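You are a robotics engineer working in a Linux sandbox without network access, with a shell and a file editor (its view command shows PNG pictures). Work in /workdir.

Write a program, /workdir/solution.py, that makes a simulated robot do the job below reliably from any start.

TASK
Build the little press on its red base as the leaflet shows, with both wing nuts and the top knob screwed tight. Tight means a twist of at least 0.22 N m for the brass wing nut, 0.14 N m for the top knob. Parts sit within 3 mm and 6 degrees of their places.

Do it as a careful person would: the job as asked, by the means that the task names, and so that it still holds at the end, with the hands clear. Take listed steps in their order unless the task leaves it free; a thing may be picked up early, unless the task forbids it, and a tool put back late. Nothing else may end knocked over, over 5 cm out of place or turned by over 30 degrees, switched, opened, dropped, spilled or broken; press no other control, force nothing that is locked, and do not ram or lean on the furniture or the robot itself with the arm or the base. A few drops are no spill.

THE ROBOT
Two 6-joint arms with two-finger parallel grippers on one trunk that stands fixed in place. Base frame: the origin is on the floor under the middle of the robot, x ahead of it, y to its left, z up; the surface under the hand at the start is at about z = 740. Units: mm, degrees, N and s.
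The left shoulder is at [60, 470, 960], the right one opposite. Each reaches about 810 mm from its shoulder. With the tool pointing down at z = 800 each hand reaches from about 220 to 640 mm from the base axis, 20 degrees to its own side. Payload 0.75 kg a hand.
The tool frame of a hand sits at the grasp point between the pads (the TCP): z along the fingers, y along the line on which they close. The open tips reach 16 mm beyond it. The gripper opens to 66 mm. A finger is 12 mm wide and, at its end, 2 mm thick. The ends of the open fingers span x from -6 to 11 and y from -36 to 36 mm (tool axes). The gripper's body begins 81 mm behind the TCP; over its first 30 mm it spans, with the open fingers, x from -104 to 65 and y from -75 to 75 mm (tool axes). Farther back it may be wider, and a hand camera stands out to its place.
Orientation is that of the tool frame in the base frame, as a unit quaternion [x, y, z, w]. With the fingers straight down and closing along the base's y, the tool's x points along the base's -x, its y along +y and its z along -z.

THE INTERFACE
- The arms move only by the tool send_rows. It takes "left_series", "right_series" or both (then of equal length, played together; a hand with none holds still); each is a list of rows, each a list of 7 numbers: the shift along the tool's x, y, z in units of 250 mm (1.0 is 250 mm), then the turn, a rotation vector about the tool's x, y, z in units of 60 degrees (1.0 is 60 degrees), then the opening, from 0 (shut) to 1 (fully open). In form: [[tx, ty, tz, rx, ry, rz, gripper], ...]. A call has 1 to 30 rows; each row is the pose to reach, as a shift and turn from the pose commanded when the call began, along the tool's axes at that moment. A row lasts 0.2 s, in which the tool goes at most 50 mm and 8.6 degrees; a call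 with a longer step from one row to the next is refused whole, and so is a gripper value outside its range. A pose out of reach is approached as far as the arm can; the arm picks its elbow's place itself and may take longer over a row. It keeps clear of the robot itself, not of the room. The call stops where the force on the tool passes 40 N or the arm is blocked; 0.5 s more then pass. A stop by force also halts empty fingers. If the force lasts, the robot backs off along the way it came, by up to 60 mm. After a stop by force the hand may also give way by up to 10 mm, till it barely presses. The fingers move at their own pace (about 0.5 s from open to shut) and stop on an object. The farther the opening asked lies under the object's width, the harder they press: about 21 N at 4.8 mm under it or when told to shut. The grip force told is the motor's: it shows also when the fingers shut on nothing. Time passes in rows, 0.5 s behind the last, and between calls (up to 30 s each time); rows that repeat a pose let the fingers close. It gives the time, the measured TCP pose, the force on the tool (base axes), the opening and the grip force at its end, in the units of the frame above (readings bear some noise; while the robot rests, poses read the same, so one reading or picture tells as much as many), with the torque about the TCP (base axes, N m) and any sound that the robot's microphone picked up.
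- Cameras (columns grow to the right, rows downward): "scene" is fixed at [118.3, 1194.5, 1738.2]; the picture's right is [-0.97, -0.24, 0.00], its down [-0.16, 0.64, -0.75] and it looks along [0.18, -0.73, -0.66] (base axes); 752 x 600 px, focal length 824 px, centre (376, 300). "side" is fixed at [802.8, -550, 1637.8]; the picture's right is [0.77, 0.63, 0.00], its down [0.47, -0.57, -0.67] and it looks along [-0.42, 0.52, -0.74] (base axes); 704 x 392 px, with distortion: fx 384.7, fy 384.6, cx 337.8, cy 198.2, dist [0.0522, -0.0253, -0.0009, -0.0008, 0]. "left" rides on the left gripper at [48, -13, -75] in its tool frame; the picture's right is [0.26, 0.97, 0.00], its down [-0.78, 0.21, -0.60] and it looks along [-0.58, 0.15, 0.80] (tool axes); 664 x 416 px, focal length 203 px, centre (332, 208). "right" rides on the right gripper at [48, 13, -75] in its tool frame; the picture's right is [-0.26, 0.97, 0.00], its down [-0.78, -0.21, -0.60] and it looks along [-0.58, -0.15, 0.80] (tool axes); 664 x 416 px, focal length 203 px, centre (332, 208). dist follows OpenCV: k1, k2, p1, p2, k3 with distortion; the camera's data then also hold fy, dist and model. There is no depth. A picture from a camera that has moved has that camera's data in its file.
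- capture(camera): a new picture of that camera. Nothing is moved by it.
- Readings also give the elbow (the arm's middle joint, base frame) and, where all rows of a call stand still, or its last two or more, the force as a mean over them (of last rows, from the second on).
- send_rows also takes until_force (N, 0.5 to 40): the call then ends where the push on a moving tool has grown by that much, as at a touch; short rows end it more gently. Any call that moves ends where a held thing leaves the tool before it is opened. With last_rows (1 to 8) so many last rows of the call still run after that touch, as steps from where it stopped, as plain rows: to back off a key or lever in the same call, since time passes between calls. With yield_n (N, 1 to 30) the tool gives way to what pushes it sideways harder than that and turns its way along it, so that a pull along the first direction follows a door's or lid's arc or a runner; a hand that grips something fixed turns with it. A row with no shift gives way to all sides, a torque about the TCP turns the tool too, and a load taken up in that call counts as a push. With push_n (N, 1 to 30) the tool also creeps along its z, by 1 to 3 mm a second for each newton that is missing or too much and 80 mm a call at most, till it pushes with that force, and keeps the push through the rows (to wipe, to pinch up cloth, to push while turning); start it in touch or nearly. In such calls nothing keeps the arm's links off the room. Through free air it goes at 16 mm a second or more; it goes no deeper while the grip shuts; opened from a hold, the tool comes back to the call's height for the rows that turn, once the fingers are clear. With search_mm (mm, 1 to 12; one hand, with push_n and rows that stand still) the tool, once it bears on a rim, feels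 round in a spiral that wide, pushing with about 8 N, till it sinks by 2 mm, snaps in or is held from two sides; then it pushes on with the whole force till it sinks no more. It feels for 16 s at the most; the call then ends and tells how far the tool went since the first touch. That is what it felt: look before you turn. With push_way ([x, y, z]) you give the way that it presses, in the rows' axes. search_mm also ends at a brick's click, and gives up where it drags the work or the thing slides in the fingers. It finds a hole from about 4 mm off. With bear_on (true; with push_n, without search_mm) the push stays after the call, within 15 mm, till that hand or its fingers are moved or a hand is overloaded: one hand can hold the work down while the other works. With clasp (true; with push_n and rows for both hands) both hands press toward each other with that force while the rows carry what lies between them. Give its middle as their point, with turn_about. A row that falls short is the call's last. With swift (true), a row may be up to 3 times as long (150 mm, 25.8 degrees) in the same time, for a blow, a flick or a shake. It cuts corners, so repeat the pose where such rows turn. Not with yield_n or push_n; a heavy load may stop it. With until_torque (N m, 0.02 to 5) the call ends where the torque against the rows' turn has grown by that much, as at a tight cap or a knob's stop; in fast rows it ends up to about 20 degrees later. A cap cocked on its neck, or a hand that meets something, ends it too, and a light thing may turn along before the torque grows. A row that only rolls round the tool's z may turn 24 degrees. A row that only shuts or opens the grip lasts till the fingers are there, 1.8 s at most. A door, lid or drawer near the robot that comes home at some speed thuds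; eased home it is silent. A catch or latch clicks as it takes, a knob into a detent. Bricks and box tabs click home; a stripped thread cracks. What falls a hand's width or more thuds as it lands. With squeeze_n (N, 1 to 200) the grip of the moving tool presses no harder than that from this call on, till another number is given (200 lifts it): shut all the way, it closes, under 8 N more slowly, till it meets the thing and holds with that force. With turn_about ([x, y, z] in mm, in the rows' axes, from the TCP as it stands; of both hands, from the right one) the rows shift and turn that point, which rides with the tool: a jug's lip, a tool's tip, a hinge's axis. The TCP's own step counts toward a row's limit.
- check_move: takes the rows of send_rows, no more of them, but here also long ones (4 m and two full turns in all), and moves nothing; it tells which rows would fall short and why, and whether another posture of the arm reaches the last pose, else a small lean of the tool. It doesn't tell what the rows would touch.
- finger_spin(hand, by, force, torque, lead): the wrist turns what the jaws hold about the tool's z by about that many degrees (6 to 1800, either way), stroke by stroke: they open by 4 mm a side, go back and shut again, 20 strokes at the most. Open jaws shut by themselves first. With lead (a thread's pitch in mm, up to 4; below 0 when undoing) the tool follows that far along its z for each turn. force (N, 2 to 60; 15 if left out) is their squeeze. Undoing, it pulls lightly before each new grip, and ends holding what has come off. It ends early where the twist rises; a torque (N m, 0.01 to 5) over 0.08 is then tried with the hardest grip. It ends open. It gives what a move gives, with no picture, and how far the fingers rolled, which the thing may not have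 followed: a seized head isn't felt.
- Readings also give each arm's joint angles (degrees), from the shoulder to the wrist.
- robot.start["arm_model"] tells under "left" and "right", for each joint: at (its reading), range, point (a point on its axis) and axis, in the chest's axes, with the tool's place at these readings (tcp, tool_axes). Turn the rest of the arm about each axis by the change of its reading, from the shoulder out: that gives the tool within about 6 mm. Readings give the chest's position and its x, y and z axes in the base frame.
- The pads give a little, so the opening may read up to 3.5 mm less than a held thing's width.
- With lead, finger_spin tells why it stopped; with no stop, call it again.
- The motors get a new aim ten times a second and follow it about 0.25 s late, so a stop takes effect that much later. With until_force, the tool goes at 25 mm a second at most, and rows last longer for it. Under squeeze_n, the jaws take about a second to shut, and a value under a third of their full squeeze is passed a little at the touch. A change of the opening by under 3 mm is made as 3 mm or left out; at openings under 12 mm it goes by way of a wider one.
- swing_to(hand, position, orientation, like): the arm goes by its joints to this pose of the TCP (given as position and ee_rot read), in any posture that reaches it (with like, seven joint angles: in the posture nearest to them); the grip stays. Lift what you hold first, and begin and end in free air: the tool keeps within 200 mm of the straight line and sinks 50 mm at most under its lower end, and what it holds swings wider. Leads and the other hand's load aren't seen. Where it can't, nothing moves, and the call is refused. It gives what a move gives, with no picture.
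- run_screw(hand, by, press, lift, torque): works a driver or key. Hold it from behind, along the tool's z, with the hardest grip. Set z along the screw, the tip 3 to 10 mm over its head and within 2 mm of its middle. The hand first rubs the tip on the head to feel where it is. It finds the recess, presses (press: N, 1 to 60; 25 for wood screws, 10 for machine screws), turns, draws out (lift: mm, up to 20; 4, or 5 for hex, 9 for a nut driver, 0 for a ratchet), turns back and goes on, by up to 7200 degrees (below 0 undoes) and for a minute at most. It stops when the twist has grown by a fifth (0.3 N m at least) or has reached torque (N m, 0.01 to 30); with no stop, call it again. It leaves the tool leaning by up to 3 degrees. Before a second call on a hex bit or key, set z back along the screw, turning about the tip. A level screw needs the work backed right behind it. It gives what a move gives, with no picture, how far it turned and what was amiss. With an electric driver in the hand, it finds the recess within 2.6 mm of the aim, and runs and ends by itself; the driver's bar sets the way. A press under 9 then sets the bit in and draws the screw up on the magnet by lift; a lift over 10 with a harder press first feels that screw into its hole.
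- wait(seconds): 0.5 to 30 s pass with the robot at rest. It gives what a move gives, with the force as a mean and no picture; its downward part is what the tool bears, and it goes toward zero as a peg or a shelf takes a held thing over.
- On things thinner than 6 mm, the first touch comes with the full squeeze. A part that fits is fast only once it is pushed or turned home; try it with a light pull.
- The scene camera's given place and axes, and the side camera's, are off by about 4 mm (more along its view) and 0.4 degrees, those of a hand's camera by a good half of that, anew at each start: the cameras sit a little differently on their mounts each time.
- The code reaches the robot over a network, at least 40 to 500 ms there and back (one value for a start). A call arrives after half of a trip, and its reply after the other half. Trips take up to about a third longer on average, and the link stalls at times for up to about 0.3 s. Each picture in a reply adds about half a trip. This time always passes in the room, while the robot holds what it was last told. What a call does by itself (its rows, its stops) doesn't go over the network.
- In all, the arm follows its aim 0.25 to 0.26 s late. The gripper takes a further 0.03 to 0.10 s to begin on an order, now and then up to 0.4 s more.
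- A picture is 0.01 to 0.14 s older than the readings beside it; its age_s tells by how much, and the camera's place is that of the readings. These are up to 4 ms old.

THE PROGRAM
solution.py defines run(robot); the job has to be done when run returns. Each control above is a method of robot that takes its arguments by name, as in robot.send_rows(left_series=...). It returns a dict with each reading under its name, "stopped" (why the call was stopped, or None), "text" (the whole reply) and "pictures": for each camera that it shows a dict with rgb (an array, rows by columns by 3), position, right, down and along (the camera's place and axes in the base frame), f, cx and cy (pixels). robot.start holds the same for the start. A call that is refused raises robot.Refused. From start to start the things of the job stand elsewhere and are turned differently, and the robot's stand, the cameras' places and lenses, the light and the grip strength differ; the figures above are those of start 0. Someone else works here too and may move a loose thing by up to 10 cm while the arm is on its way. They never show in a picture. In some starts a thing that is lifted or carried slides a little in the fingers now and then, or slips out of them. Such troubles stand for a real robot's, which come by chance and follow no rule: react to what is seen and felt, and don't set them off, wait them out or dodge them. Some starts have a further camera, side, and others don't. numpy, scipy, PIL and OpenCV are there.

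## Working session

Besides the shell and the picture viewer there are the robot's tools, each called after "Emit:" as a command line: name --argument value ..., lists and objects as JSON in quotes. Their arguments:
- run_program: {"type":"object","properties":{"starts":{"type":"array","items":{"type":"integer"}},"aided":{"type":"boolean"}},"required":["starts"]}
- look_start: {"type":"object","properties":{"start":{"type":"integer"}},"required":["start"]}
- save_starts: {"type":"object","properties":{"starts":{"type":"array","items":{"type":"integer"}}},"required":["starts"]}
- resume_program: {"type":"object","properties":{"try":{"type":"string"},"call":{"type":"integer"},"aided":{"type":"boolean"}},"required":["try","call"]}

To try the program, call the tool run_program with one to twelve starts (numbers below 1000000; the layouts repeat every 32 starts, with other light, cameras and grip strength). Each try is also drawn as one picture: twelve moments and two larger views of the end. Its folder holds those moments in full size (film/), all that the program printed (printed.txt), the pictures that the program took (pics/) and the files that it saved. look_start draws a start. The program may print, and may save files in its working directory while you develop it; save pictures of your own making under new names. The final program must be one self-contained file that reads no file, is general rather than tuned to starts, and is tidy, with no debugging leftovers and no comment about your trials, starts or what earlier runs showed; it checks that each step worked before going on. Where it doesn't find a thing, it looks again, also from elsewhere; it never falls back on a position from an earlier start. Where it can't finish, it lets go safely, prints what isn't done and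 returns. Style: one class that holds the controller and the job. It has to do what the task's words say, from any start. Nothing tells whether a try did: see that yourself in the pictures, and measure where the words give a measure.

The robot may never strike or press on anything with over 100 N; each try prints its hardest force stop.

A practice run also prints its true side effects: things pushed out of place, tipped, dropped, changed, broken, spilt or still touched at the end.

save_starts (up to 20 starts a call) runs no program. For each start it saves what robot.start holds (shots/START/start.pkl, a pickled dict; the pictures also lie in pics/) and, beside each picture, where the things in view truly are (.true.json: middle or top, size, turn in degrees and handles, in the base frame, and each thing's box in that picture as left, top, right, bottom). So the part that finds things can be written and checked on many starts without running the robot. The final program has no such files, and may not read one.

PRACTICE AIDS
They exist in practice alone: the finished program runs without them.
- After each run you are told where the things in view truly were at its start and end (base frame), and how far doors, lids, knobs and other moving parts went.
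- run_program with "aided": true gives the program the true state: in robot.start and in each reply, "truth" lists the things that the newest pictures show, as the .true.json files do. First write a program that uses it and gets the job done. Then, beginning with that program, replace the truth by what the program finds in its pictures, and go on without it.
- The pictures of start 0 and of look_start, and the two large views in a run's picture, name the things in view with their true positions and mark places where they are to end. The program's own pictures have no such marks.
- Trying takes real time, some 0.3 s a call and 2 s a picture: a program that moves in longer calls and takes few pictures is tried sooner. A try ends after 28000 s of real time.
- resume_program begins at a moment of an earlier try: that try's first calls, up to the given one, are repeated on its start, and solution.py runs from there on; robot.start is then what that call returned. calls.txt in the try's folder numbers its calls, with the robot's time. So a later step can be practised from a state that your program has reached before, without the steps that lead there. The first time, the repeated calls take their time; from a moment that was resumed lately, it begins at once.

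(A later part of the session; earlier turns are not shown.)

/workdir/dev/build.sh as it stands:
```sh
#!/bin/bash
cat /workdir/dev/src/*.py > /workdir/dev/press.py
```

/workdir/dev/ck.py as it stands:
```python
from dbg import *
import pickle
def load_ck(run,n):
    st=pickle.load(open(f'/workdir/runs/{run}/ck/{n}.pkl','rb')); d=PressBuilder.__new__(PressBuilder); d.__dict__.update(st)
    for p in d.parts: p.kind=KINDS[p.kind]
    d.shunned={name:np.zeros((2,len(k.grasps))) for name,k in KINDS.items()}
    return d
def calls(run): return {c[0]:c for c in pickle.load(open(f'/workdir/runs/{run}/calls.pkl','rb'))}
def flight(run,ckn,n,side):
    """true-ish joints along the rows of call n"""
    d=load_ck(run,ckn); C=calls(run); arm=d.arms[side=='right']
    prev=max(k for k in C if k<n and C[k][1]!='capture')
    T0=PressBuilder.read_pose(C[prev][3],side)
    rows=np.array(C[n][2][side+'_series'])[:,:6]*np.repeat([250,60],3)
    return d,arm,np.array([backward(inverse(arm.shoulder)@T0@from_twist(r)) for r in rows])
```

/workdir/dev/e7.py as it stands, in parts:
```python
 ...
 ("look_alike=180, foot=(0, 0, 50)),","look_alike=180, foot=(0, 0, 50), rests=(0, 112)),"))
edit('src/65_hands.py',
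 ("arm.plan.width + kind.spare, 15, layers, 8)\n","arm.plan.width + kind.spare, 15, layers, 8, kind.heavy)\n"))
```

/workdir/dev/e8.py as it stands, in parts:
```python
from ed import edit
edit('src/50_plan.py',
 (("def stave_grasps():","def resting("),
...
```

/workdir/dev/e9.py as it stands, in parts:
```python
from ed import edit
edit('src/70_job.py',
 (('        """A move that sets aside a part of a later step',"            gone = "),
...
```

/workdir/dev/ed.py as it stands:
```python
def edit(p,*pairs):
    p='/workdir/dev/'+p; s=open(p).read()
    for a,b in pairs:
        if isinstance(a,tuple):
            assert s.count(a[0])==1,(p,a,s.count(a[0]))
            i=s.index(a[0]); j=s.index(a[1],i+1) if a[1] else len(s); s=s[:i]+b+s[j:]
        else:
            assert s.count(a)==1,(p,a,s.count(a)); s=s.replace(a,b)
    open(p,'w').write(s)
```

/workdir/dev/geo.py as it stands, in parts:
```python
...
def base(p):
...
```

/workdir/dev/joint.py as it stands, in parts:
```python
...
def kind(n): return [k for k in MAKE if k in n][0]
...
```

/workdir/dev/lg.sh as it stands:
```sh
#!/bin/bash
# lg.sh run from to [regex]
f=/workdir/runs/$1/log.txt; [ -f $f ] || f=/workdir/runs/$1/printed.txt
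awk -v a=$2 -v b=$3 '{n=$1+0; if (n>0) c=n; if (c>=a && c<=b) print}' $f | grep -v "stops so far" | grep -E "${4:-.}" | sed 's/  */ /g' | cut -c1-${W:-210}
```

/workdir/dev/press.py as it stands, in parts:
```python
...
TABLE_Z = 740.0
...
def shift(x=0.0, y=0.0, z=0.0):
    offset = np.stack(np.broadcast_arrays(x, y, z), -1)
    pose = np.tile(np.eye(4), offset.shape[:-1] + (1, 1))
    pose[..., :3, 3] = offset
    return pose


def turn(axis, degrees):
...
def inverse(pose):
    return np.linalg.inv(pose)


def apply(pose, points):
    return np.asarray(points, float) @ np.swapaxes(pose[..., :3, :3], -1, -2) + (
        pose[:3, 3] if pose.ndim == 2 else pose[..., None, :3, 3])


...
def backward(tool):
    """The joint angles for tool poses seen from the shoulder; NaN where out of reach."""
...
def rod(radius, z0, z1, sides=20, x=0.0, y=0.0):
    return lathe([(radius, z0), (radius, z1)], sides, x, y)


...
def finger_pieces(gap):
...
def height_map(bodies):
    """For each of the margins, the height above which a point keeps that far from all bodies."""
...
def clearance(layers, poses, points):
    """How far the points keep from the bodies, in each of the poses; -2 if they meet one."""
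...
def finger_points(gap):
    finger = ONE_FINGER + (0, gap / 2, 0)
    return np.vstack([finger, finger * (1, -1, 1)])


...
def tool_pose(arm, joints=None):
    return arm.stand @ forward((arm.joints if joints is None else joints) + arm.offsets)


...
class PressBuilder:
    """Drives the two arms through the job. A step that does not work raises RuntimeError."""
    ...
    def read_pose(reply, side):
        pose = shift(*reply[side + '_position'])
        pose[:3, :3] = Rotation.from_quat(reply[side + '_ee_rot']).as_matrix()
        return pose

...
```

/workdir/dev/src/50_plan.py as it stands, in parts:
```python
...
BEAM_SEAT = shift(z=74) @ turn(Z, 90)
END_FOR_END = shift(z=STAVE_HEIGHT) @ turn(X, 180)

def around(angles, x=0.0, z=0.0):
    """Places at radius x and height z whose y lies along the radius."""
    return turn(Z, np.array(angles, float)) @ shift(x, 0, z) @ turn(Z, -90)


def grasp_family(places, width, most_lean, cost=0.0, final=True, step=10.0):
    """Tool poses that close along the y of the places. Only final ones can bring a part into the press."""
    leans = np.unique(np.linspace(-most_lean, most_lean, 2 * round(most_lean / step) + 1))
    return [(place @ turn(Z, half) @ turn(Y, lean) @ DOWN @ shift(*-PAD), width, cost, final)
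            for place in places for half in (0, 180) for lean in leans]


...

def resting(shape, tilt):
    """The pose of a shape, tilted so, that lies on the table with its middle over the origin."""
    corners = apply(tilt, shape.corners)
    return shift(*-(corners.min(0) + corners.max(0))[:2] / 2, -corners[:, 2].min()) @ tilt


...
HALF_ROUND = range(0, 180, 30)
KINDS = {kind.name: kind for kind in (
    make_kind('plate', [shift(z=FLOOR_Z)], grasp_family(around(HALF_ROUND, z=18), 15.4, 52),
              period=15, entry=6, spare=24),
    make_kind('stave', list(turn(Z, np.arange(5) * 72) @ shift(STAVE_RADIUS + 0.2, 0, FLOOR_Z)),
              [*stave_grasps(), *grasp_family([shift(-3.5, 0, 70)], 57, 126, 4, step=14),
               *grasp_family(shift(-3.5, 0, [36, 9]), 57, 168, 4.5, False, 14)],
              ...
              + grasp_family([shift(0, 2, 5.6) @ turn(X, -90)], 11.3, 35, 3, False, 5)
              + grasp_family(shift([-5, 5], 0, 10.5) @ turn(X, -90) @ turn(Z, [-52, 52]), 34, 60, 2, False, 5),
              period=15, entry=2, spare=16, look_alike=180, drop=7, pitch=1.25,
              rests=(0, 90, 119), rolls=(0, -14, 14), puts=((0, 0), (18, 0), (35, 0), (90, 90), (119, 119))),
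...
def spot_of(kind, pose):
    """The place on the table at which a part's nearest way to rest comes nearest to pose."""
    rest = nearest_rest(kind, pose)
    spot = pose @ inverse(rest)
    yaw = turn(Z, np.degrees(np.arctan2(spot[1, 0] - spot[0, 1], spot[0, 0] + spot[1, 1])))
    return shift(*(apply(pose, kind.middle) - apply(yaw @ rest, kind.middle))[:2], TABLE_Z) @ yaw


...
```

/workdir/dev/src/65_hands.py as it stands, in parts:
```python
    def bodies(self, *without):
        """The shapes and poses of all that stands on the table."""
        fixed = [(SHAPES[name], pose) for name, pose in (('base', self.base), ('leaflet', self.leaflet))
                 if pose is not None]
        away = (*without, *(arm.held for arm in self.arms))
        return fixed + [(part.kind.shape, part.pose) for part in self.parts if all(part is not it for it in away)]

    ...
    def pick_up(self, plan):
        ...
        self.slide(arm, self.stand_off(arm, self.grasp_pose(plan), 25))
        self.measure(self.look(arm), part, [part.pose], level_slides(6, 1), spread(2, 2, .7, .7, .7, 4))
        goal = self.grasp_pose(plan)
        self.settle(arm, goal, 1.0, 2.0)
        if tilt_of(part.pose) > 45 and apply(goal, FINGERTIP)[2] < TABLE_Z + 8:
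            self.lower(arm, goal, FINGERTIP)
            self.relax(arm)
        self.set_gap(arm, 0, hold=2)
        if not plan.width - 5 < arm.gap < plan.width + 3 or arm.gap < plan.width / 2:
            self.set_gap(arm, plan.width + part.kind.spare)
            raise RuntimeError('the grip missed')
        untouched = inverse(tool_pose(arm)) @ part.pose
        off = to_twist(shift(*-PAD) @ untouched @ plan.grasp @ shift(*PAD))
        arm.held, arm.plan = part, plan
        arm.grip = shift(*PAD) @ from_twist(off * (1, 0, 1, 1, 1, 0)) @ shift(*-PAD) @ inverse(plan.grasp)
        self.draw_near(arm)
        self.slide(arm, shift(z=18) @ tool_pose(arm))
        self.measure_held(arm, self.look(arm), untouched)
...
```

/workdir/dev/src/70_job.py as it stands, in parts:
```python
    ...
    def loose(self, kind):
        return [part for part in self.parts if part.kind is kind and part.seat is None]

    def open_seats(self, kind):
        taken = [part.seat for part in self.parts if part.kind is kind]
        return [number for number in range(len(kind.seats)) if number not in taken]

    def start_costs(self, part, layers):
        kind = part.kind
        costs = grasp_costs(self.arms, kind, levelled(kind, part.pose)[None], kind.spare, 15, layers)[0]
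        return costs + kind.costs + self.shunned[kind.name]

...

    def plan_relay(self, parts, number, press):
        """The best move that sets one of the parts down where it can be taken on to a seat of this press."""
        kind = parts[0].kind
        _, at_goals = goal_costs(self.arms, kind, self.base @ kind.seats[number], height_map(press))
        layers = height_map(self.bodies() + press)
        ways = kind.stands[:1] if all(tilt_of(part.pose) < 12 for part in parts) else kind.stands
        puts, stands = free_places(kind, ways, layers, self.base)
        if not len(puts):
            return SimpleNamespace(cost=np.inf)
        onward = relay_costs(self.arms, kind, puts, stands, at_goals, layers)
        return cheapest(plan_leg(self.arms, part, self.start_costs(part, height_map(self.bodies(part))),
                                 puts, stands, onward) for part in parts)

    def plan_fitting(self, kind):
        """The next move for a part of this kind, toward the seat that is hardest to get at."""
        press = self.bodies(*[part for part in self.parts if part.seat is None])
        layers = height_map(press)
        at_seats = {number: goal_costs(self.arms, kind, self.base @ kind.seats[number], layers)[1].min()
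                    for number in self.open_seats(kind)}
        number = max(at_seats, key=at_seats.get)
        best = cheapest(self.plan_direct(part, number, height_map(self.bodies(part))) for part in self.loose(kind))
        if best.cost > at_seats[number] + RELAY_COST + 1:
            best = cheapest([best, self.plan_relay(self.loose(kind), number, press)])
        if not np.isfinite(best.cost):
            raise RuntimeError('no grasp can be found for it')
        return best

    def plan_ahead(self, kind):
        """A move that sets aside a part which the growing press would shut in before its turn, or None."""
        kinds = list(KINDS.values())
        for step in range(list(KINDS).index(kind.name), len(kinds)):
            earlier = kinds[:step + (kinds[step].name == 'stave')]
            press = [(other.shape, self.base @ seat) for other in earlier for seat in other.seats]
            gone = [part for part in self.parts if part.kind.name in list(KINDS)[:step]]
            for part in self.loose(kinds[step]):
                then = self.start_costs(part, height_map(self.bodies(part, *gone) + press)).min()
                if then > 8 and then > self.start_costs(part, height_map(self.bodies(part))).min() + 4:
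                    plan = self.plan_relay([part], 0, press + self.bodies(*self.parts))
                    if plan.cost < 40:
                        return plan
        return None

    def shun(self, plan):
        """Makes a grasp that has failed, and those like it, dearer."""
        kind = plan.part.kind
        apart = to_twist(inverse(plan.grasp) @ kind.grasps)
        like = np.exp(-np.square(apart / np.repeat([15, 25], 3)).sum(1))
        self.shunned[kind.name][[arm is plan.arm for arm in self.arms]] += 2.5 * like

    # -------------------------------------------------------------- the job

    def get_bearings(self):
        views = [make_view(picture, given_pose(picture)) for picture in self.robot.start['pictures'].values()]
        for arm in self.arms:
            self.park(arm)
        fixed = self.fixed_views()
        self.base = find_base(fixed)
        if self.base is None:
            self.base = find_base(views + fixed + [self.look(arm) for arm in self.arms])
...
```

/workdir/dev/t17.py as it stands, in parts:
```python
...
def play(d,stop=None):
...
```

```bash
cd /workdir/dev; python - <<'E'
from ed import edit
edit('src/50_plan.py',
("""              + grasp_family(shift([-5, 5], 0, 10.5) @ turn(X, -90) @ turn(Z, [-52, 52]), 34, 60, 2, False, 5),
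""","""              + list(nut_pinches()),
"""),
("def resting(shape, tilt):",'''def nut_pinches():
    """Grasps aslant across a lying wing nut, for one that can be got at from one side only."""
    for angle, x, z, width, cost in ((0, 14, 13, 19, 6), (18, 11, 11, 24.5, 5), (35, 9, 11, 28, 5),
                                     (52, 5, 10.5, 34, 2), (72, 1.7, 12.5, 39.5, 4)):
        places = shift([-x, x], 0, z) @ turn(X, -90) @ turn(Z, [-angle, angle])
        yield from grasp_family(places, width, 60, cost, False, 5)


def resting(shape, tilt):'''),
("grasp_family(around(HALF_ROUND, z=18), 15.4, 52),","grasp_family(around(range(0, 180, 15), z=18), 15.4, 57, step=9.5),"))
edit('src/65_hands.py',
("""        if not plan.width - 5 < arm.gap < plan.width + 3 or arm.gap < plan.width / 2:
""","""        leeway = 9 if part.kind.name == 'nut' and plan.seat is None else 4
        if abs(arm.gap + 1 - plan.width) > leeway or arm.gap < plan.width / 2:
"""))
edit('src/70_job.py',
(("    def plan_ahead(self, kind):","    def shun(self, plan):"),
'''    def plan_ahead(self, kind):
        """A move that gets a part out of a place where it would be shut in when its turn comes, or None."""
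        kinds = list(KINDS.values())
        for step in range(list(KINDS).index(kind.name), len(kinds)):
            earlier = kinds[:step + (kinds[step].name == 'stave')]
            press = [(other.shape, self.base @ seat) for other in earlier for seat in other.seats]
            gone = [part for part in self.parts if part.kind.name in list(KINDS)[:step + 1]]
            for part in self.loose(kinds[step]):
                then = self.start_costs(part, height_map(self.bodies(*gone) + press)).min()
                if then < 8:
                    continue
                now = self.start_costs(part, height_map(self.bodies(part))).min()
                movers = self.in_the_way(part, min(now, then)) or [part] * bool(then > now + 4)
                for mover in movers:
                    plan = self.plan_relay([mover], 0, press + self.bodies(*self.parts), [(ELBOW_ROOM, part.pose)])
                    if plan.cost < then + 25:
                        return plan
        return None

    def in_the_way(self, part, cost):
        """The loose parts that stand in the way of a grasp on a part that is much better than this cost."""
        others = [other for other in self.parts if other.seat is None and other is not part]
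        alone = self.start_costs(part, height_map(self.bodies(part, *others)))
        if cost < max(alone.min() + 6, 16):
            return []
        fixed = self.bodies(part, *others)
        return [other for other in others
                if self.start_costs(part, height_map(fixed + [(other.kind.shape, other.pose)])).flat[alone.argmin()]
                > alone.min() + 3]

'''))
E
grep -n "def make_shape" -B2 -A28 src/20_shapes.py | head -50
```

```text
29-
30-
31:def make_shape(pieces, step=2.0):
32-    """A body of convex pieces, each (corners, paint) or (corners, top paint, side paint).
33-
34-    Holds the planes of the faces, for casting rays, and points along the edges, for fitting.
35-    """
36-    planes, first, paint, samples = [], [], [], []
37-    for number, (corners, *paints) in enumerate(pieces):
38-        hull = ConvexHull(corners)
39-        alike = (np.abs(hull.equations[:, None] - hull.equations) * [1, 1, 1, .02]).max(2) < 2e-3
40-        faces, face_of = np.unique(alike.argmax(1), return_inverse=True)
41-        face_of = face_of + len(planes)
42-        first.append(len(planes))
43-        planes += list(hull.equations[faces])
44-        paint += [paints[0] if plane[2] > .5 else paints[-1] for plane in hull.equations[faces]]
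45-        for a, neighbours in enumerate(hull.neighbors):
46-            for opposite, b in enumerate(neighbours):
47-                if a < b and face_of[a] != face_of[b]:
48-                    start, end = corners[np.delete(hull.simplices[a], opposite)]
49-                    length = np.linalg.norm(end - start)
50-                    count = max(1, round(length / step))
51-                    samples += [[*(start + (end - start) * (k + .5) / count), *(end - start) / length,
52-                                 face_of[a], face_of[b], number] for k in range(count)]
53-    samples, planes = np.array(samples), np.array(planes, np.float32)
54-    faces = samples[:, 6:8].astype(int)
55-    return SimpleNamespace(
56-        pieces=[piece[0] for piece in pieces], corners=np.vstack([piece[0] for piece in pieces]),
57-        planes=planes, first=np.array(first), paint=np.array(paint),
58-        owner=np.repeat(np.arange(len(first)), np.diff(first + [len(planes)])),
59-        points=samples[:, :3], along=samples[:, 3:6], faces=faces, piece=samples[:, 8].astype(int),
```

```bash
cd /workdir/dev; python - <<'E'
from ed import edit
edit('src/70_job.py',
("""                movers = self.in_the_way(part, min(now, then)) or [part] * bool(then > now + 4)
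                for mover in movers:
                    plan = self.plan_relay([mover], 0, press + self.bodies(*self.parts), [(ELBOW_ROOM, part.pose)])
                    if plan.cost < then + 25:
                        return plan
""","""                around_it = [(ELBOW_ROOM, spot_of(part.kind, part.pose))]
                for other in self.in_the_way(part, min(now, then)):
                    if (plan := self.plan_relay([other], 0, self.press(), press + around_it)).cost < 40:
                        return plan
                if then > now + 4 and (plan := self.plan_relay([part], 0, self.press() + press)).cost < then + 25:
                    return plan
"""),
("""    def plan_relay(self, parts, number, press):
""","""    def plan_relay(self, parts, number, press, keep_free=()):
"""),
("height_map(self.bodies() + press)","height_map([*self.bodies(), *press, *keep_free])"),
("""        press = self.bodies(*[part for part in self.parts if part.seat is None])
        layers = height_map(press)
""","""        layers = height_map(self.press())
"""),
("self.plan_relay(self.loose(kind), number, press)])","self.plan_relay(self.loose(kind), number, self.press())])"),
("""    def open_seats(self, kind):
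""",'''    def press(self):
        """The bodies on the table without the loose parts."""
        return self.bodies(*[part for part in self.parts if part.seat is None])

    def open_seats(self, kind):
'''),
(('        others = [other for other in self.parts if other.seat is None and other is not part]','    def shun(self, plan):'),
'''        alone = self.start_costs(part, height_map(self.press()))
        if cost < max(alone.min() + 6, 16):
            return []
        return [other for other in self.parts if other.seat is None and other is not part
                and self.start_costs(part, height_map(self.press() + [(other.kind.shape, other.pose)]))
                .flat[alone.argmin()] > alone.min() + 3]

'''))
edit('src/50_plan.py',("END_FOR_END = ","ELBOW_ROOM = SimpleNamespace(pieces=[rod(170, 0, 1)])\nEND_FOR_END = "))
E
./build.sh; cat > t70.py <<'E'
from ck import *
from t17 import play
import sys,time
for a in sys.argv[1:]:
    run,n=a.split(':'); d=load_ck(run,int(n)); t0=time.time(); print(a,'; '.join(play(d)),'%.0fs'%(time.time()-t0),flush=True)
E
(python t70.py 025_start44:51 025_start48:49 025_start35:223 024_start12:$(ls ../runs/024_start12/ck | sort -n | head -1 | cut -d. -f1) 024_start16:$(ls ../runs/024_start16/ck | sort -n | head -1| cut -d. -f1) > /tmp/a.txt 2>&1 & python t17.py 12 16 14 2 3 7 > /tmp/b.txt 2>&1; wait; cat /tmp/a.txt /tmp/b.txt)
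```

```text
025_start44:51 stave~ l 10.0(20,20); nut~ l 25.4(33,35); plate l 0.0(0,0); stave l 3.1(30,30); stave l 0.8(10,10); stave l 1.1(10,10); stave l 0.7(10,10); stave l 3.2(10,10); hoop r 14.7(31,32); beam~ r 30.4(32,32); beam~ l 22.8(63,63); beam l 0.4(10,10); nut~ r 8.5(30,25); nut r 1.5(25,25)Dl12; nut~ r 12.4(32,50); nut l 1.1(20,20)Dl0; wheel r 5.5(40,40); knob l 0.3(10,10)Dl0 20s
025_start48:49 nut~ r 22.4(40,20); plate l 1.8(19,19); stave* l 6.5(28,28); stave l 3.3(30,30); stave l 3.0(30,30); stave l 1.0(10,10); stave l 0.9(10,10); hoop r 14.6(32,32); beam~ r 35.7(52,52); beam l 2.5(32,32); nut r 1.6(20,20)Dr14; nut~ r 6.0(10,10); nut l 0.3(5,5)Dl0; wheel r 5.4(40,40); knob r 6.2(50,50)Dl16 8s
025_start35:223 plate~ l 21.5(56,57); plate l 4.5(38,38); stave l 2.9(30,30); stave r 1.0(20,20); stave~ l 9.2(10,10); stave r 3.2(30,30); stave l 2.4(20,20); stave~* l 19.8(42,42); stave r 2.8(20,20); hoop r 12.0(0,0); beam r 4.7(32,32); nut~ l 7.9(30,30); nut l 0.8(15,15)Dl6; nut~ r 7.4(18,40); nut r 0.3(0,0)Dr0; wheel r 0.2(0,0); knob r 1.1(21,21)Dr6 16s
024_start12:49 stave~ l 10.2(20,20); nut~ l 24.8(36,35); plate l 0.0(0,0); stave l 3.1(30,30); stave l 0.8(10,10); stave l 1.1(10,10); stave l 0.7(10,10); stave l 3.2(10,10); hoop r 14.7(32,32); beam~ r 32.4(32,32); beam~ l 25.0(63,63); beam l 0.3(10,10); nut~ r 8.1(35,20); nut l 1.2(20,20)Dl12; nut~ r 13.3(28,55); nut l 1.4(20,20)Dl0; wheel r 5.5(40,40); knob l 0.3(10,10)Dl0 17s
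024_start16:49 nut~ r 27.7(39,20); plate l 1.6(19,19); stave l 6.1(30,30); stave l 3.2(30,30); stave l 3.0(30,30); stave l 1.6(10,10); stave l 0.7(10,10); hoop r 14.6(31,32); beam~ r 36.5(52,52); beam l 2.4(32,32); nut r 1.6(20,20)Dr14; nut~ r 6.7(5,5); nut l 1.2(20,20)Dl0; wheel r 5.4(40,40); knob r 6.2(50,50)Dl14 8s
12 [448. 104.] 17s plate l 0.0(0,0); stave l 2.4(0,0); stave l 0.8(10,10); stave l 1.8(0,0); stave l 0.7(10,10); stave~ l 10.1(30,30); stave l 1.8(10,10); hoop r 14.6(32,32); beam~ r 10.0(32,32); beam l 2.4(32,32); nut~ r 8.5(10,45); nut l 1.0(20,20)Dl6; nut~ l 24.9(35,35); nut~ r 7.1(30,25); nut l 0.2(0,0)Dl0; wheel r 5.5(40,40); knob l 1.1(0,0)Dl0
16 [502.  50.] 7s nut~ r 16.5(40,20); plate l 1.4(19,19); stave l 2.9(30,30); stave l 3.0(30,30); stave l 3.2(30,30); stave l 0.7(10,10); stave l 1.6(10,10); hoop r 14.6(32,32); beam~ r 38.2(52,52); beam l 2.4(32,32); nut r 1.4(20,20)Dr12; nut~ r 7.0(30,25); nut l 0.2(0,0)Dl0; wheel r 5.5(40,40); knob r 6.2(50,50)Dl12
14 [514.   2.] 11s plate l 3.8(28,28); stave* l 10.0(42,42); stave l 3.4(30,30); stave l 8.6(50,50); stave l 1.1(20,20); stave~* l 15.1(28,28); stave l 4.1(30,30); hoop r 13.3(21,21); beam~ r 43.1(42,42); beam r 7.2(42,42); nut~ l 7.7(30,25); nut l 0.6(15,15)Dl6; nut~ l 7.9(30,25); nut r 0.8(15,15)Dr6; wheel r 3.5(30,30); knob l 3.7(40,40)Dl24
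2 [457.  -4.] 11s plate l 0.8(19,19); stave l 2.9(30,30); stave l 5.2(40,40); stave l 6.6(20,20); stave~ l 9.0(30,30); stave r 0.7(10,10); stave~* r 12.3(28,28); stave r 1.2(10,10); hoop r 12.1(0,0); beam r 5.7(42,42); nut~ l 7.4(25,30); nut l 0.2(0,0)Dl0; nut~ r 7.2(35,20); nut r 0.1(5,5)Dr0; wheel r 1.5(10,10); knob r 2.1(21,21)Dr14
3 [454. -52.] 10s stave~* r 22.2(56,56); nut~ r 19.1(25,32); plate l 4.9(38,38); stave r 1.0(20,20); stave l 3.0(30,30); stave l 1.8(20,20); stave~ l 6.7(10,10); stave r 0.7(10,10); stave~ l 14.6(30,30); stave r 2.2(10,10); hoop r 12.0(0,0); beam r 2.8(21,21); nut r 2.5(30,30)Dl4; nut~ r 7.4(15,40); nut r 0.3(0,0)Dr0; wheel r 0.1(0,0); knob r 0.4(10,10)Dr4
7 [457.  -1.] 14s wheel~ r 15.8(40,40); plate~ l 9.5(28,28); plate l 1.3(10,10); stave l 2.5(30,30); stave l 4.8(30,30); stave l 3.4(30,30); stave r 0.8(10,10); stave~ l 8.0(20,20); stave r 1.2(10,10); hoop r 12.1(0,0); beam r 2.9(32,32); nut~ l 7.4(30,25); nut r 0.3(5,5)Dr0; nut~ r 14.9(10,10); nut~ r 7.3(30,25); nut l 0.2(5,5)Dl0; wheel r 1.8(20,20); knob r 2.3(31,31)Dl14
```

```bash
cd /workdir/dev; python - <<'E'
from ed import edit
edit('src/70_job.py',
("""                around_it = [(ELBOW_ROOM, spot_of(part.kind, part.pose))]
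                for other in self.in_the_way(part, min(now, then)):
                    if (plan := self.plan_relay([other], 0, self.press(), press + around_it)).cost < 40:
                        return plan
                if then > now + 4 and (plan := self.plan_relay([part], 0, self.press() + press)).cost < then + 25:
                    return plan
""","""                for other in self.in_the_way(part, min(now, then)):
                    keep_free = [*press, between_arms, (ELBOW_ROOM, spot_of(part.kind, part.pose))]
                    if (plan := self.plan_relay([other], 0, self.press(), keep_free)).cost < 40:
                        return plan
                if then > now + 4:
                    if (plan := self.plan_relay([part], 0, self.press() + press, [between_arms])).cost < then + 25:
                        return plan
"""),
("""        kinds = list(KINDS.values())
        for step""","""        kinds, between_arms = list(KINDS.values()), (ELBOW_ROOM, shift(self.base[0, 3] - 230, 0, TABLE_Z))
        for step"""))
E
./build.sh; python t70.py 025_start44:51 025_start48:49;  W=330 ./lg.sh 025_start48 250 330 'pick_up|in hand|lower|wiggle|!!|settle|gap'
```

```text
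025_start44:51 stave~ l 10.0(20,20); nut~ l 30.0(33,35); plate l 0.0(0,0); stave l 3.1(30,30); stave l 0.8(10,10); stave l 1.1(10,10); stave l 0.7(10,10); stave l 3.2(10,10); hoop r 14.7(31,32); beam~ r 11.1(32,32); beam l 3.4(32,32); nut~ r 12.3(32,50); nut l 1.0(20,20)Dl12; nut~ l 12.6(10,45); nut l 0.4(10,10)Dl0; wheel r 5.5(40,40); knob l 0.3(10,10)Dl0 10s
025_start48:49 nut~ r 21.9(40,20); plate l 1.8(19,19); stave* l 6.5(28,28); stave l 3.3(30,30); stave l 3.0(30,30); stave l 1.0(10,10); stave l 0.9(10,10); hoop r 14.6(32,32); beam~ r 64.3(52,52); beam r 31.2(42,42); nut r 1.2(20,20)Dr14; nut~ r 6.0(10,10); nut l 0.3(5,5)Dl0; wheel r 5.4(40,40); knob r 6.2(50,50)Dl16 5s
251 459s in hand [-1.3 -0. 3.5 -1.2 -0.8 -1.9]
253 461s in hand [-1.6 -0. 3.8 -1.4 -0.8 -2.2]
264 474s settle (1.8 1.4 4.7|8) (1.9 1.4 5.1|6) (1.7 1.4 5.1|4) (1.4 0.3 4.8|7) (1.5 0.3 4.8|10) (1.5 0.6 5.0|11) S(-1.0 0.5 5.5) (-0.0 1.1 5.3|7) (0.1 1.3 5.5|6) (0.3 0.8 4.8|2) (0.5 0.8 4.8|9) [ 0. 1. -0.3] elbow 49
266 476s lower (1.1 0.8 15.8|11) (1.4 1.0 16.4|13) [-0.5 1.2 -0.1]
267 480s wiggle sank 0.2
268 481s lower (1.5 1.1 16.6|12) [-0.7 0.7 0.2]
269 485s wiggle sank -0.3
270 486s lower (0.9 -0.2 16.4|14) [-0.2 0.8 0.2]
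272 487s in hand [-2.2 -0. 4.2 -1.9 -0.8 -2.8]
274 489s in hand [-2.9 0. 4.8 -2.3 -0.8 -3.5]
282 499s settle (-0.4 -0.1 5.4|6) (0.6 0.9 5.4|8) (2.3 1.8 5.2|12) (2.1 1.4 4.8|8) S(1.2 -0.8 7.3) (1.6 -0.0 4.8|6) (1.3 -0.1 4.8|6) (1.2 0.6 5.0|10) [-0.6 0.1 -0.6] elbow 48
284 500s lower (1.1 0.5 15.9|7) (1.6 0.6 16.0|11) [-0.6 -0. -0.4]
285 505s wiggle sank -0.1
286 506s lower (1.8 0.1 16.3|13) [-0.7 -0. -0.1]
287 510s wiggle sank -0.2
288 511s lower (2.2 -0.0 16.9|15) [-1. 0.1 0.1]
290 512s in hand [-3.6 0.1 5.1 -2.7 -0.8 -4.1]
292 514s in hand [-3.8 0.1 5.3 -2.9 -0.8 -4.4]
299 522s settle (1.4 1.4 3.9|6) (1.2 1.2 3.8|4) (1.0 0.8 3.6|4) (1.1 0.8 3.6|8) (1.0 0.8 3.8|7) (1.2 0.2 4.1|7) (1.4 0.4 4.3|11) [ 0. 0.3 -0. ] elbow 48
301 524s lower (1.5 0.5 15.7|9) (1.5 0.8 16.2|8) [-0.6 0.2 0. ]
302 528s wiggle sank 0.1
303 529s lower (0.9 -0.5 16.4|15) [-0.6 -0.3 0.6]
304 533s wiggle sank -0.1
305 534s lower (0.8 -0.7 16.4|19) [-0.6 -0.1 0.2]
307 535s in hand [-4.1 0.1 5.4 -3. -0.8 -4.7]
309 537s in hand [-4. 0.1 5.3 -2.9 -0.8 -4.6]
323 553s settle (0.2 0.9 5.9|4) (1.1 1.7 5.4|11) (0.5 1.5 5.2|6) (0.4 1.4 5.1|7) (0.7 1.4 4.9|14) (0.7 1.4 4.9|13) S(0.1 0.9 7.5) (0.5 1.4 5.2|4) (1.2 1.2 4.6|4) (1.7 1.0 4.4|10) (1.7 1.2 4.7|11) S(1.0 -0.6 5.1) (2.4 0.2 4.8|6) (1.7 0.3 5.0|4) [-0.4 0.2 -0.4] elbow 48
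323 553s !! fit_in the hand does not come to rest in its place
327 563s in hand [-4.3 0.1 5.9 -3.1 -0.9 -4.9]
```

```bash
cd /workdir/dev; sed -i 's/rod(170, 0, 1)/rod(210, 0, 1)/' src/50_plan.py; sed -i 's/shift(self.base\[0, 3\] - 230, 0, TABLE_Z)/shift(self.base[0, 3] - TABLE_FRONT, 0, TABLE_Z)/' src/70_job.py; ./build.sh; python t70.py 025_start44:51 025_start48:49; W=200 ./lg.sh 025_start48 232 276 'pick_up|fit hoop|in hand|gap'; python show.py 025_start48 253 274 cols=1 size=1100
```

```text
025_start44:51 stave~ l 10.0(20,20); nut~ l 31.5(33,35); plate l 0.0(0,0); stave l 3.1(30,30); stave l 0.8(10,10); stave l 1.1(10,10); stave l 0.7(10,10); stave l 3.2(10,10); hoop r 14.7(31,32); beam~ r 11.1(32,32); beam l 3.4(32,32); nut~ r 12.3(32,50); nut l 1.0(20,20)Dl12; nut~ l 14.0(0,55); nut l 1.0(0,0)Dl0; wheel r 5.5(40,40); knob l 0.3(10,10)Dl0 8s
025_start48:49 nut~ r 22.3(40,20); plate l 1.8(19,19); stave* l 6.5(28,28); stave l 3.3(30,30); stave l 3.0(30,30); stave l 1.0(10,10); stave l 0.9(10,10); hoop r 14.6(32,32); beam~ r 35.7(52,52); beam l 2.5(32,32); nut r 1.5(20,20)Dr14; nut~ r 6.0(10,10); nut l 0.3(5,5)Dl0; wheel r 5.4(40,40); knob r 6.2(50,50)Dl16 7s
234 429s gap 24 -> 24.1 force 0.0
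236 430s > pick_up hoop right cost 14.6 seat 0 lean 31 31 w3 [438.2 -181.1 740.2 y-0 t0] -> [512.3 54.6 831.0 y-40 t0] cpu 0
239 441s fit hoop q0.59 w208 [440.0 -181.7 740.8 y-0 t1] moved [ 1.8 -0.6 0.6 0.5 0. 0.1] true [ 436 -187 748] y87 t0 z[740 756]
241 443s fit hoop q0.67 w166 [439.9 -181.8 741.2 y1 t0] moved [-0.1 -0.1 0.3 -0.2 0.2 0.8] true [ 436 -187 748] y87 t0 z[740 756]
246 449s gap 0 -> 3.4 force 27.0
248 450s fit hoop q0.51 w126 [439.2 -182.3 758.5 y1 t0] moved [-0. -0.3 -1.2 -0.2 -0.1 0.2] true [ 436 -187 766] y86 t0 z[758 774]
248 450s in hand [ 0.3 -0. 2.1 -0.3 -0.7 -0.3]
248 450s < pick_up True
251 459s fit hoop q0.64 w116 [511.9 52.6 855.9 y-38 t1] moved [ 0.1 0.2 -0.4 0.1 -0.1 1.9] true [509 48 864] y46 t1 z[855 873]
251 459s in hand [-1.3 -0. 3.5 -1.2 -0.8 -1.9]
253 461s fit hoop q0.63 w115 [512.8 54.1 847.3 y-37 t0] moved [ 0. 0. -0.1 -0. 0.1 0.4] true [510 49 856] y46 t1 z[847 865]
253 461s in hand [-1.6 -0. 3.8 -1.4 -0.8 -2.2]
272 487s fit hoop q0.66 w116 [514.1 54.6 848.0 y-37 t1] moved [ 0. -0. -0. 0. 0. 0.8] true [511 50 856] y45 t1 z[847 866]
272 487s in hand [-2.2 -0. 4.2 -1.9 -0.8 -2.8]
274 489s fit hoop q0.67 w115 [512.9 55.3 848.3 y-36 t0] moved [ 0. 0. -0.1 -0. 0.1 0.8] true [510 50 857] y45 t0 z[848 865]
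274 489s in hand [-2.9 0. 4.8 -2.3 -0.8 -3.5]
```

View /workdir/view/a.png

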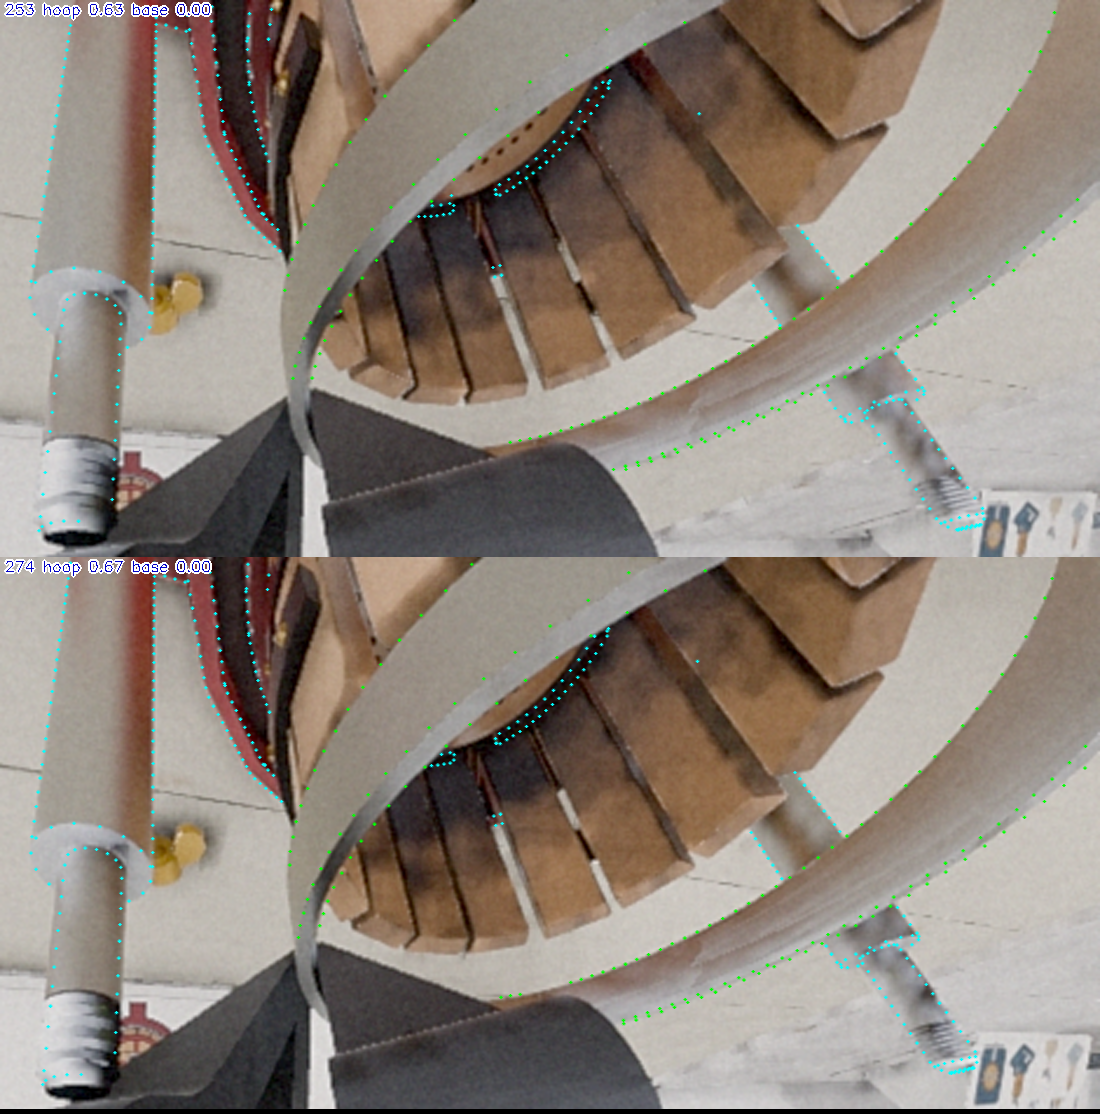

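```bash
cd /workdir/dev; cat > t71.py <<'E'
from ck import *
run='025_start48'; d=load_ck(run,236); arm=d.arms[1]; C=calls(run)
for n in (266,270,284):
    q=backward(inverse(arm.shoulder)@PressBuilder.read_pose(C[n][3],'right')); T=tool_pose(arm,q)
    for side in (-1,1):
        tip=apply(inverse(T)@d.base,(0,side*POST_Y,155)); print(n,'stud tip in tool',tip.round(1),end=' ')
        for piece,_ in finger_pieces(3.3):
            h=ConvexHull(piece).equations; print(round((h[:,:3]@tip+h[:,3]).max(),1),end=' ')
        print()
L=height_map(d.bodies()[:1])
for dz in (0,-8,-16): print(dz,clearance(L,(shift(z=dz)@T)[None],finger_points(3.3)),clearance(L,(shift(z=dz)@T)[None],finger_points(13.2)),clearance(L,(shift(z=dz)@T)[None],HAND_BODY)-THICK)
print(len(ONE_FINGER),len(HAND_BODY))
E
python t71.py
```

```text
266 stud tip in tool [ 23.8 -18.2 -42.7] 25.5 26.9 27.5 4.4 -1.0 14.3 
266 stud tip in tool [-51.5 134.1   3.3] 124.7 120.6 108.8 139.0 142.9 143.5 
270 stud tip in tool [ 23.2 -17.6 -41.8] 24.8 26.3 26.9 4.0 -0.8 15.2 
270 stud tip in tool [-51.8 135.1   3.2] 125.6 121.6 109.8 140.1 143.9 144.5 
284 stud tip in tool [ 24.8 -17.1 -43.5] 24.5 25.8 26.4 5.4 -0.7 13.5 
284 stud tip in tool [-51.2 134.7   2.9] 125.1 121.1 109.3 139.6 143.4 144.0 
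0 [0] [-2] [8]
-8 [0] [-2] [8]
-16 [-2] [-2] [0]
126 342
```

```bash
cd /workdir/dev; grep -n "\.pieces" src/*.py; W=260 ./lg.sh 025_start48 596 660 'driver|take_over|seat|settle|roll|tighten|catch|gap' | head -50
```

```text
src/40_room.py:12:    pieces = ROBOT_STAND + [apply(pose, piece) for shape, pose in bodies for piece in shape.pieces]
src/55_find.py:26:        for corners in shape.pieces:
599 1072s settle (0.5 -0.8 2.7|3) (0.9 -0.4 2.7|3) (0.9 -0.3 -1.8|3) (0.7 -0.6 -2.4|3) [-0.1 -0.1 0. ] elbow 41
603 1076s > catch_thread 
608 1082s < catch_thread True
610 1084s gap 57.5 -> 57.9 force 0.1
612 1085s seat nut True q0.77 w158 [ -0.6 -0.1 0.4 -0.1 -0. 120.6] true [510 -38 905] y106 t0 z[893 916]
612 1085s driver right lean 14.0
614 1090s seat nut True q0.64 w138 [ 0.2 0.6 7.4 0. -0. 106. ] true [510 -38 905] y106 t0 z[893 916]
620 1098s settle (-0.7 -2.6 0.1|-2) (1.7 -0.3 0.1|3) (1.9 0.2 -1.1|3) (-1.3 0.8 -1.7|-1) (0.1 0.1 -1.6|2) [-0.5 -0. 0.2] elbow 39
622 1100s roll -60.7 -> -60.6 twist -0.02 gap 54.9 F [9 8 3] off [1.5 1.8 7.5] [510 -38 905] y106 t0 z[893 916]
623 1100s settle (0.5 0.6 1.2|2) [-0.6 0. -0.2] elbow 38
625 1103s roll -60.7 -> -61.0 twist 0.02 gap 25.9 F [-10 -10 -4] off [1.1 1.1 4.4] [510 -38 905] y106 t0 z[893 916]
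626 1106s roll 105.0 -> 104.5 twist 0.08 gap 26.2 F [-10 -11 -4] off [ 4.9 -3.4 5.8] [510 -38 904] y-8 t0 z[893 916]
627 1106s roll 96.5 -> 96.7 twist 0.01 gap 26.1 F [12 10 3] off [ 4.8 -1.4 5.9] [510 -38 904] y-8 t0 z[893 916]
629 1111s roll -125.5 -> -125.5 twist -0.01 gap 56.1 F [-4 -4 1] off [ 5.5 1.2 15.2] [510 -38 904] y-8 t0 z[893 916]
632 1114s settle S(-0.7 -0.3 5.0) (-0.3 0.3 4.3|4) (-0.5 -0.1 0.6|3) [ 0.4 -0.1 -0.1] elbow 37
634 1117s roll -70.0 -> -70.7 twist 0.07 gap 26.2 F [-3 -3 -1] off [1.4 1.7 7.5] [510 -38 904] y-11 t0 z[893 916]
635 1120s roll 105.0 -> 104.6 twist 0.08 gap 27.3 F [-6 -8 -1] off [ 4.4 -3.7 8.9] [510 -38 904] y176 t0 z[892 915]
636 1121s roll 96.6 -> 96.8 twist 0.01 gap 26.8 F [-15 -17 -6] off [ 3.7 -1.8 9.3] [510 -38 904] y176 t0 z[892 915]
638 1126s roll -125.4 -> -125.3 twist 0.01 gap 55.9 F [-4 -4 -2] off [ 4.4 -0.2 14. ] [510 -38 904] y176 t0 z[892 915]
645 1134s settle S(1.4 -0.1 6.8) (1.3 0.2 4.1|2) (-0.8 -0.2 -3.8|0) S(0.2 1.1 8.7) (-0.0 0.7 2.7|-3) (0.2 0.7 2.6|2) (0.2 -0.6 -0.0|1) [0. 0. 0.3] elbow 38
647 1137s roll -70.0 -> -70.4 twist 0.06 gap 26.2 F [10 10 5] off [1.4 1.6 7.2] [510 -38 904] y169 t0 z[892 915]
648 1141s roll 105.0 -> 104.3 twist 0.09 gap 26.4 F [-12 -13 -2] off [ 4.5 -3.7 8.2] [510 -38 903] y-5 t0 z[892 915]
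649 1142s roll 96.3 -> 96.4 twist 0.03 gap 26.1 F [7 6 4] off [ 3.6 -1.8 8.4] [510 -38 903] y-5 t0 z[892 915]
651 1146s roll -125.7 -> -125.6 twist -0.04 gap 56.1 F [-12 -11 -4] off [ 5.1 -1. 15.7] [510 -38 903] y-5 t0 z[892 915]
653 1148s settle S(0.4 1.0 9.8) (-1.3 0.3 2.2|3) [ 0.3 -0.3 -0.1] elbow 37
655 1151s roll -70.0 -> -70.5 twist 0.05 gap 26.4 F [16 14 3] off [-1.7 2.6 2.9] [510 -38 903] y-12 t0 z[892 915]
656 1154s roll 105.0 -> 104.6 twist 0.11 gap 26.4 F [10 8 4] off [ 3.4 -3.5 8. ] [510 -38 903] y176 t0 z[891 914]
657 1155s roll 96.6 -> 96.9 twist 0.04 gap 26.1 F [5 4 3] off [ 2. -1.8 7.9] [510 -38 903] y175 t0 z[891 914]
659 1160s roll -125.4 -> -125.2 twist -0.01 gap 56.1 F [5 4 2] off [ 3. -0. 14.8] [510 -38 903] y175 t0 z[891 914]
```

```bash
cd /workdir/dev; W=200 ./lg.sh 025_start48 660 960 'roll 105|tighten|!!|driver|seat' | cut -d' ' -f1,3-60 | head -60
```

```text
664 roll 105.0 -> 104.7 twist 0.02 gap 26.6 F [11 8 3] off [ 4.1 -3.6 6.4] [510 -38 902] y-5 t0 z[890 913]
672 roll 105.0 -> 104.3 twist 0.04 gap 26.6 F [-7 -8 -3] off [ 4.1 -3.5 3.2] [510 -38 901] y173 t0 z[890 913]
680 roll 105.0 -> 104.5 twist 0.06 gap 26.6 F [5 4 3] off [ 5.5 -4. 5.4] [510 -38 901] y-5 t0 z[889 912]
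688 roll 105.0 -> 104.4 twist 0.07 gap 26.4 F [12 9 4] off [ 4.6 -3.7 4.4] [510 -38 900] y173 t0 z[888 912]
697 roll 105.0 -> 104.8 twist 0.09 gap 26.6 F [-14 -14 -4] off [ 2.8 -3.7 3. ] [510 -38 899] y-7 t0 z[888 911]
705 roll 105.0 -> 104.6 twist 0.09 gap 26.6 F [-8 -8 -2] off [ 4.2 -4.1 4. ] [510 -38 899] y173 t0 z[887 910]
712 roll 105.0 -> 104.7 twist 0.02 gap 26.6 F [-12 -12 -4] off [ 2.3 -3.6 6.3] [510 -38 898] y-4 t0 z[887 910]
720 roll 105.0 -> 104.5 twist 0.06 gap 26.8 F [3 1 1] off [ 2.9 -3.9 3.6] [510 -38 898] y176 t0 z[886 909]
728 roll 105.0 -> -43.0 twist 0.06 gap 25.6 F [16 15 0] off [ 0.1 3.9 12.4] [510 -38 897] y143 t0 z[886 909]
728 > tighten 
735 < tighten False
736 roll 105.0 -> 104.5 twist 0.04 gap 25.5 F [ 2 4 -5] off [-0.7 4.9 12.4] [510 -38 897] y143 t0 z[886 909]
747 roll 105.0 -> -35.1 twist -0.01 gap 25.6 F [15 14 -1] off [1.5 3.5 9.1] [510 -38 897] y122 t0 z[886 909]
747 > tighten 
754 < tighten False
755 roll 105.0 -> 103.9 twist 0.00 gap 25.6 F [21 20 1] off [ 2.1 4.4 12.4] [510 -38 897] y122 t0 z[886 909]
770 roll 105.0 -> -16.6 twist 0.05 gap 25.6 F [16 16 -1] off [ 3.3 2. 11.9] [510 -38 897] y109 t0 z[886 909]
770 > tighten 
777 < tighten False
778 roll 105.0 -> 104.0 twist 0.03 gap 25.6 F [18 18 2] off [ 4. 3.6 16.9] [510 -38 897] y109 t0 z[886 909]
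789 roll 105.0 -> -3.4 twist -0.01 gap 25.6 F [-1 -3 -4] off [ 3.7 2.9 13. ] [510 -38 897] y107 t0 z[886 909]
789 > tighten 
796 < tighten False
797 roll 105.0 -> 104.7 twist 0.01 gap 25.6 F [17 17 1] off [ 2.8 4.7 14.6] [510 -38 897] y107 t0 z[886 909]
807 roll 105.0 -> -2.0 twist 0.01 gap 25.6 F [ 2 2 -6] off [ 3.4 2.1 10.4] [510 -38 897] y102 t0 z[886 909]
807 > tighten 
814 < tighten False
815 roll 105.0 -> 104.8 twist 0.00 gap 25.6 F [ 8 8 -1] off [ 4.7 4. 15.6] [510 -38 897] y102 t0 z[886 909]
824 roll 105.0 -> 104.4 twist 0.13 gap 25.9 F [ -5 -10 -2] off [ 20.7 -20.3 11.7] [510 -38 897] y102 t0 z[886 909]
834 roll 105.0 -> 104.2 twist 0.05 gap 26.2 F [21 18 3] off [ 12.3 -14.2 5.5] [510 -38 897] y102 t0 z[886 909]
844 roll 105.0 -> 104.6 twist 0.05 gap 25.6 F [-5 -4 -3] off [1.2 0.1 4.3] [510 -38 897] y102 t0 z[886 909]
851 roll 105.0 -> 104.1 twist 0.08 gap 25.8 F [20 10 4] off [ 24. -21.5 5.6] [510 -38 897] y102 t0 z[886 909]
862 roll 105.0 -> 104.0 twist 0.06 gap 26.2 F [ 1 0 -4] off [ 12.8 -14.7 3.5] [510 -38 897] y102 t0 z[886 909]
871 roll 105.0 -> 104.6 twist 0.01 gap 25.8 F [14 13 3] off [ 1.7 2.9 15. ] [510 -38 897] y102 t0 z[886 909]
880 roll 105.0 -> 104.7 twist 0.00 gap 25.8 F [-6 -6 -6] off [ 0.7 -0.1 5.3] [510 -38 897] y102 t0 z[886 909]
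881 !! screw_down it does not come tight
903 driver right lean 14.0
905 seat nut True q0.59 w131 [ -0.3 0.7 0.3 -0.2 0.1 102.8] true [510 -38 897] y102 t0 z[886 909]
913 roll 105.0 -> 2.1 twist 0.02 gap 25.8 F [22 20 1] off [ 6.9 -3.5 6.4] [510 -38 897] y102 t0 z[886 909]
913 > tighten 
920 < tighten False
921 roll 105.0 -> 104.6 twist 0.04 gap 25.8 F [-4 -3 -5] off [ 5.4 -0.8 12.9] [510 -38 897] y102 t0 z[886 909]
931 roll 105.0 -> 104.4 twist -0.00 gap 25.8 F [-3 -4 -5] off [ 7.3 -7.3 9.3] [510 -38 897] y102 t0 z[886 909]
943 roll 105.0 -> 0.4 twist -0.01 gap 25.6 F [ 2 2 -6] off [ 7.7 -5. 2.4] [510 -38 897] y102 t0 z[886 909]
943 > tighten 
950 < tighten False
951 roll 105.0 -> 104.3 twist 0.12 gap 25.9 F [12 5 1] off [ 22.3 -19.4 12.9] [510 -38 897] y102 t0 z[886 909]
```

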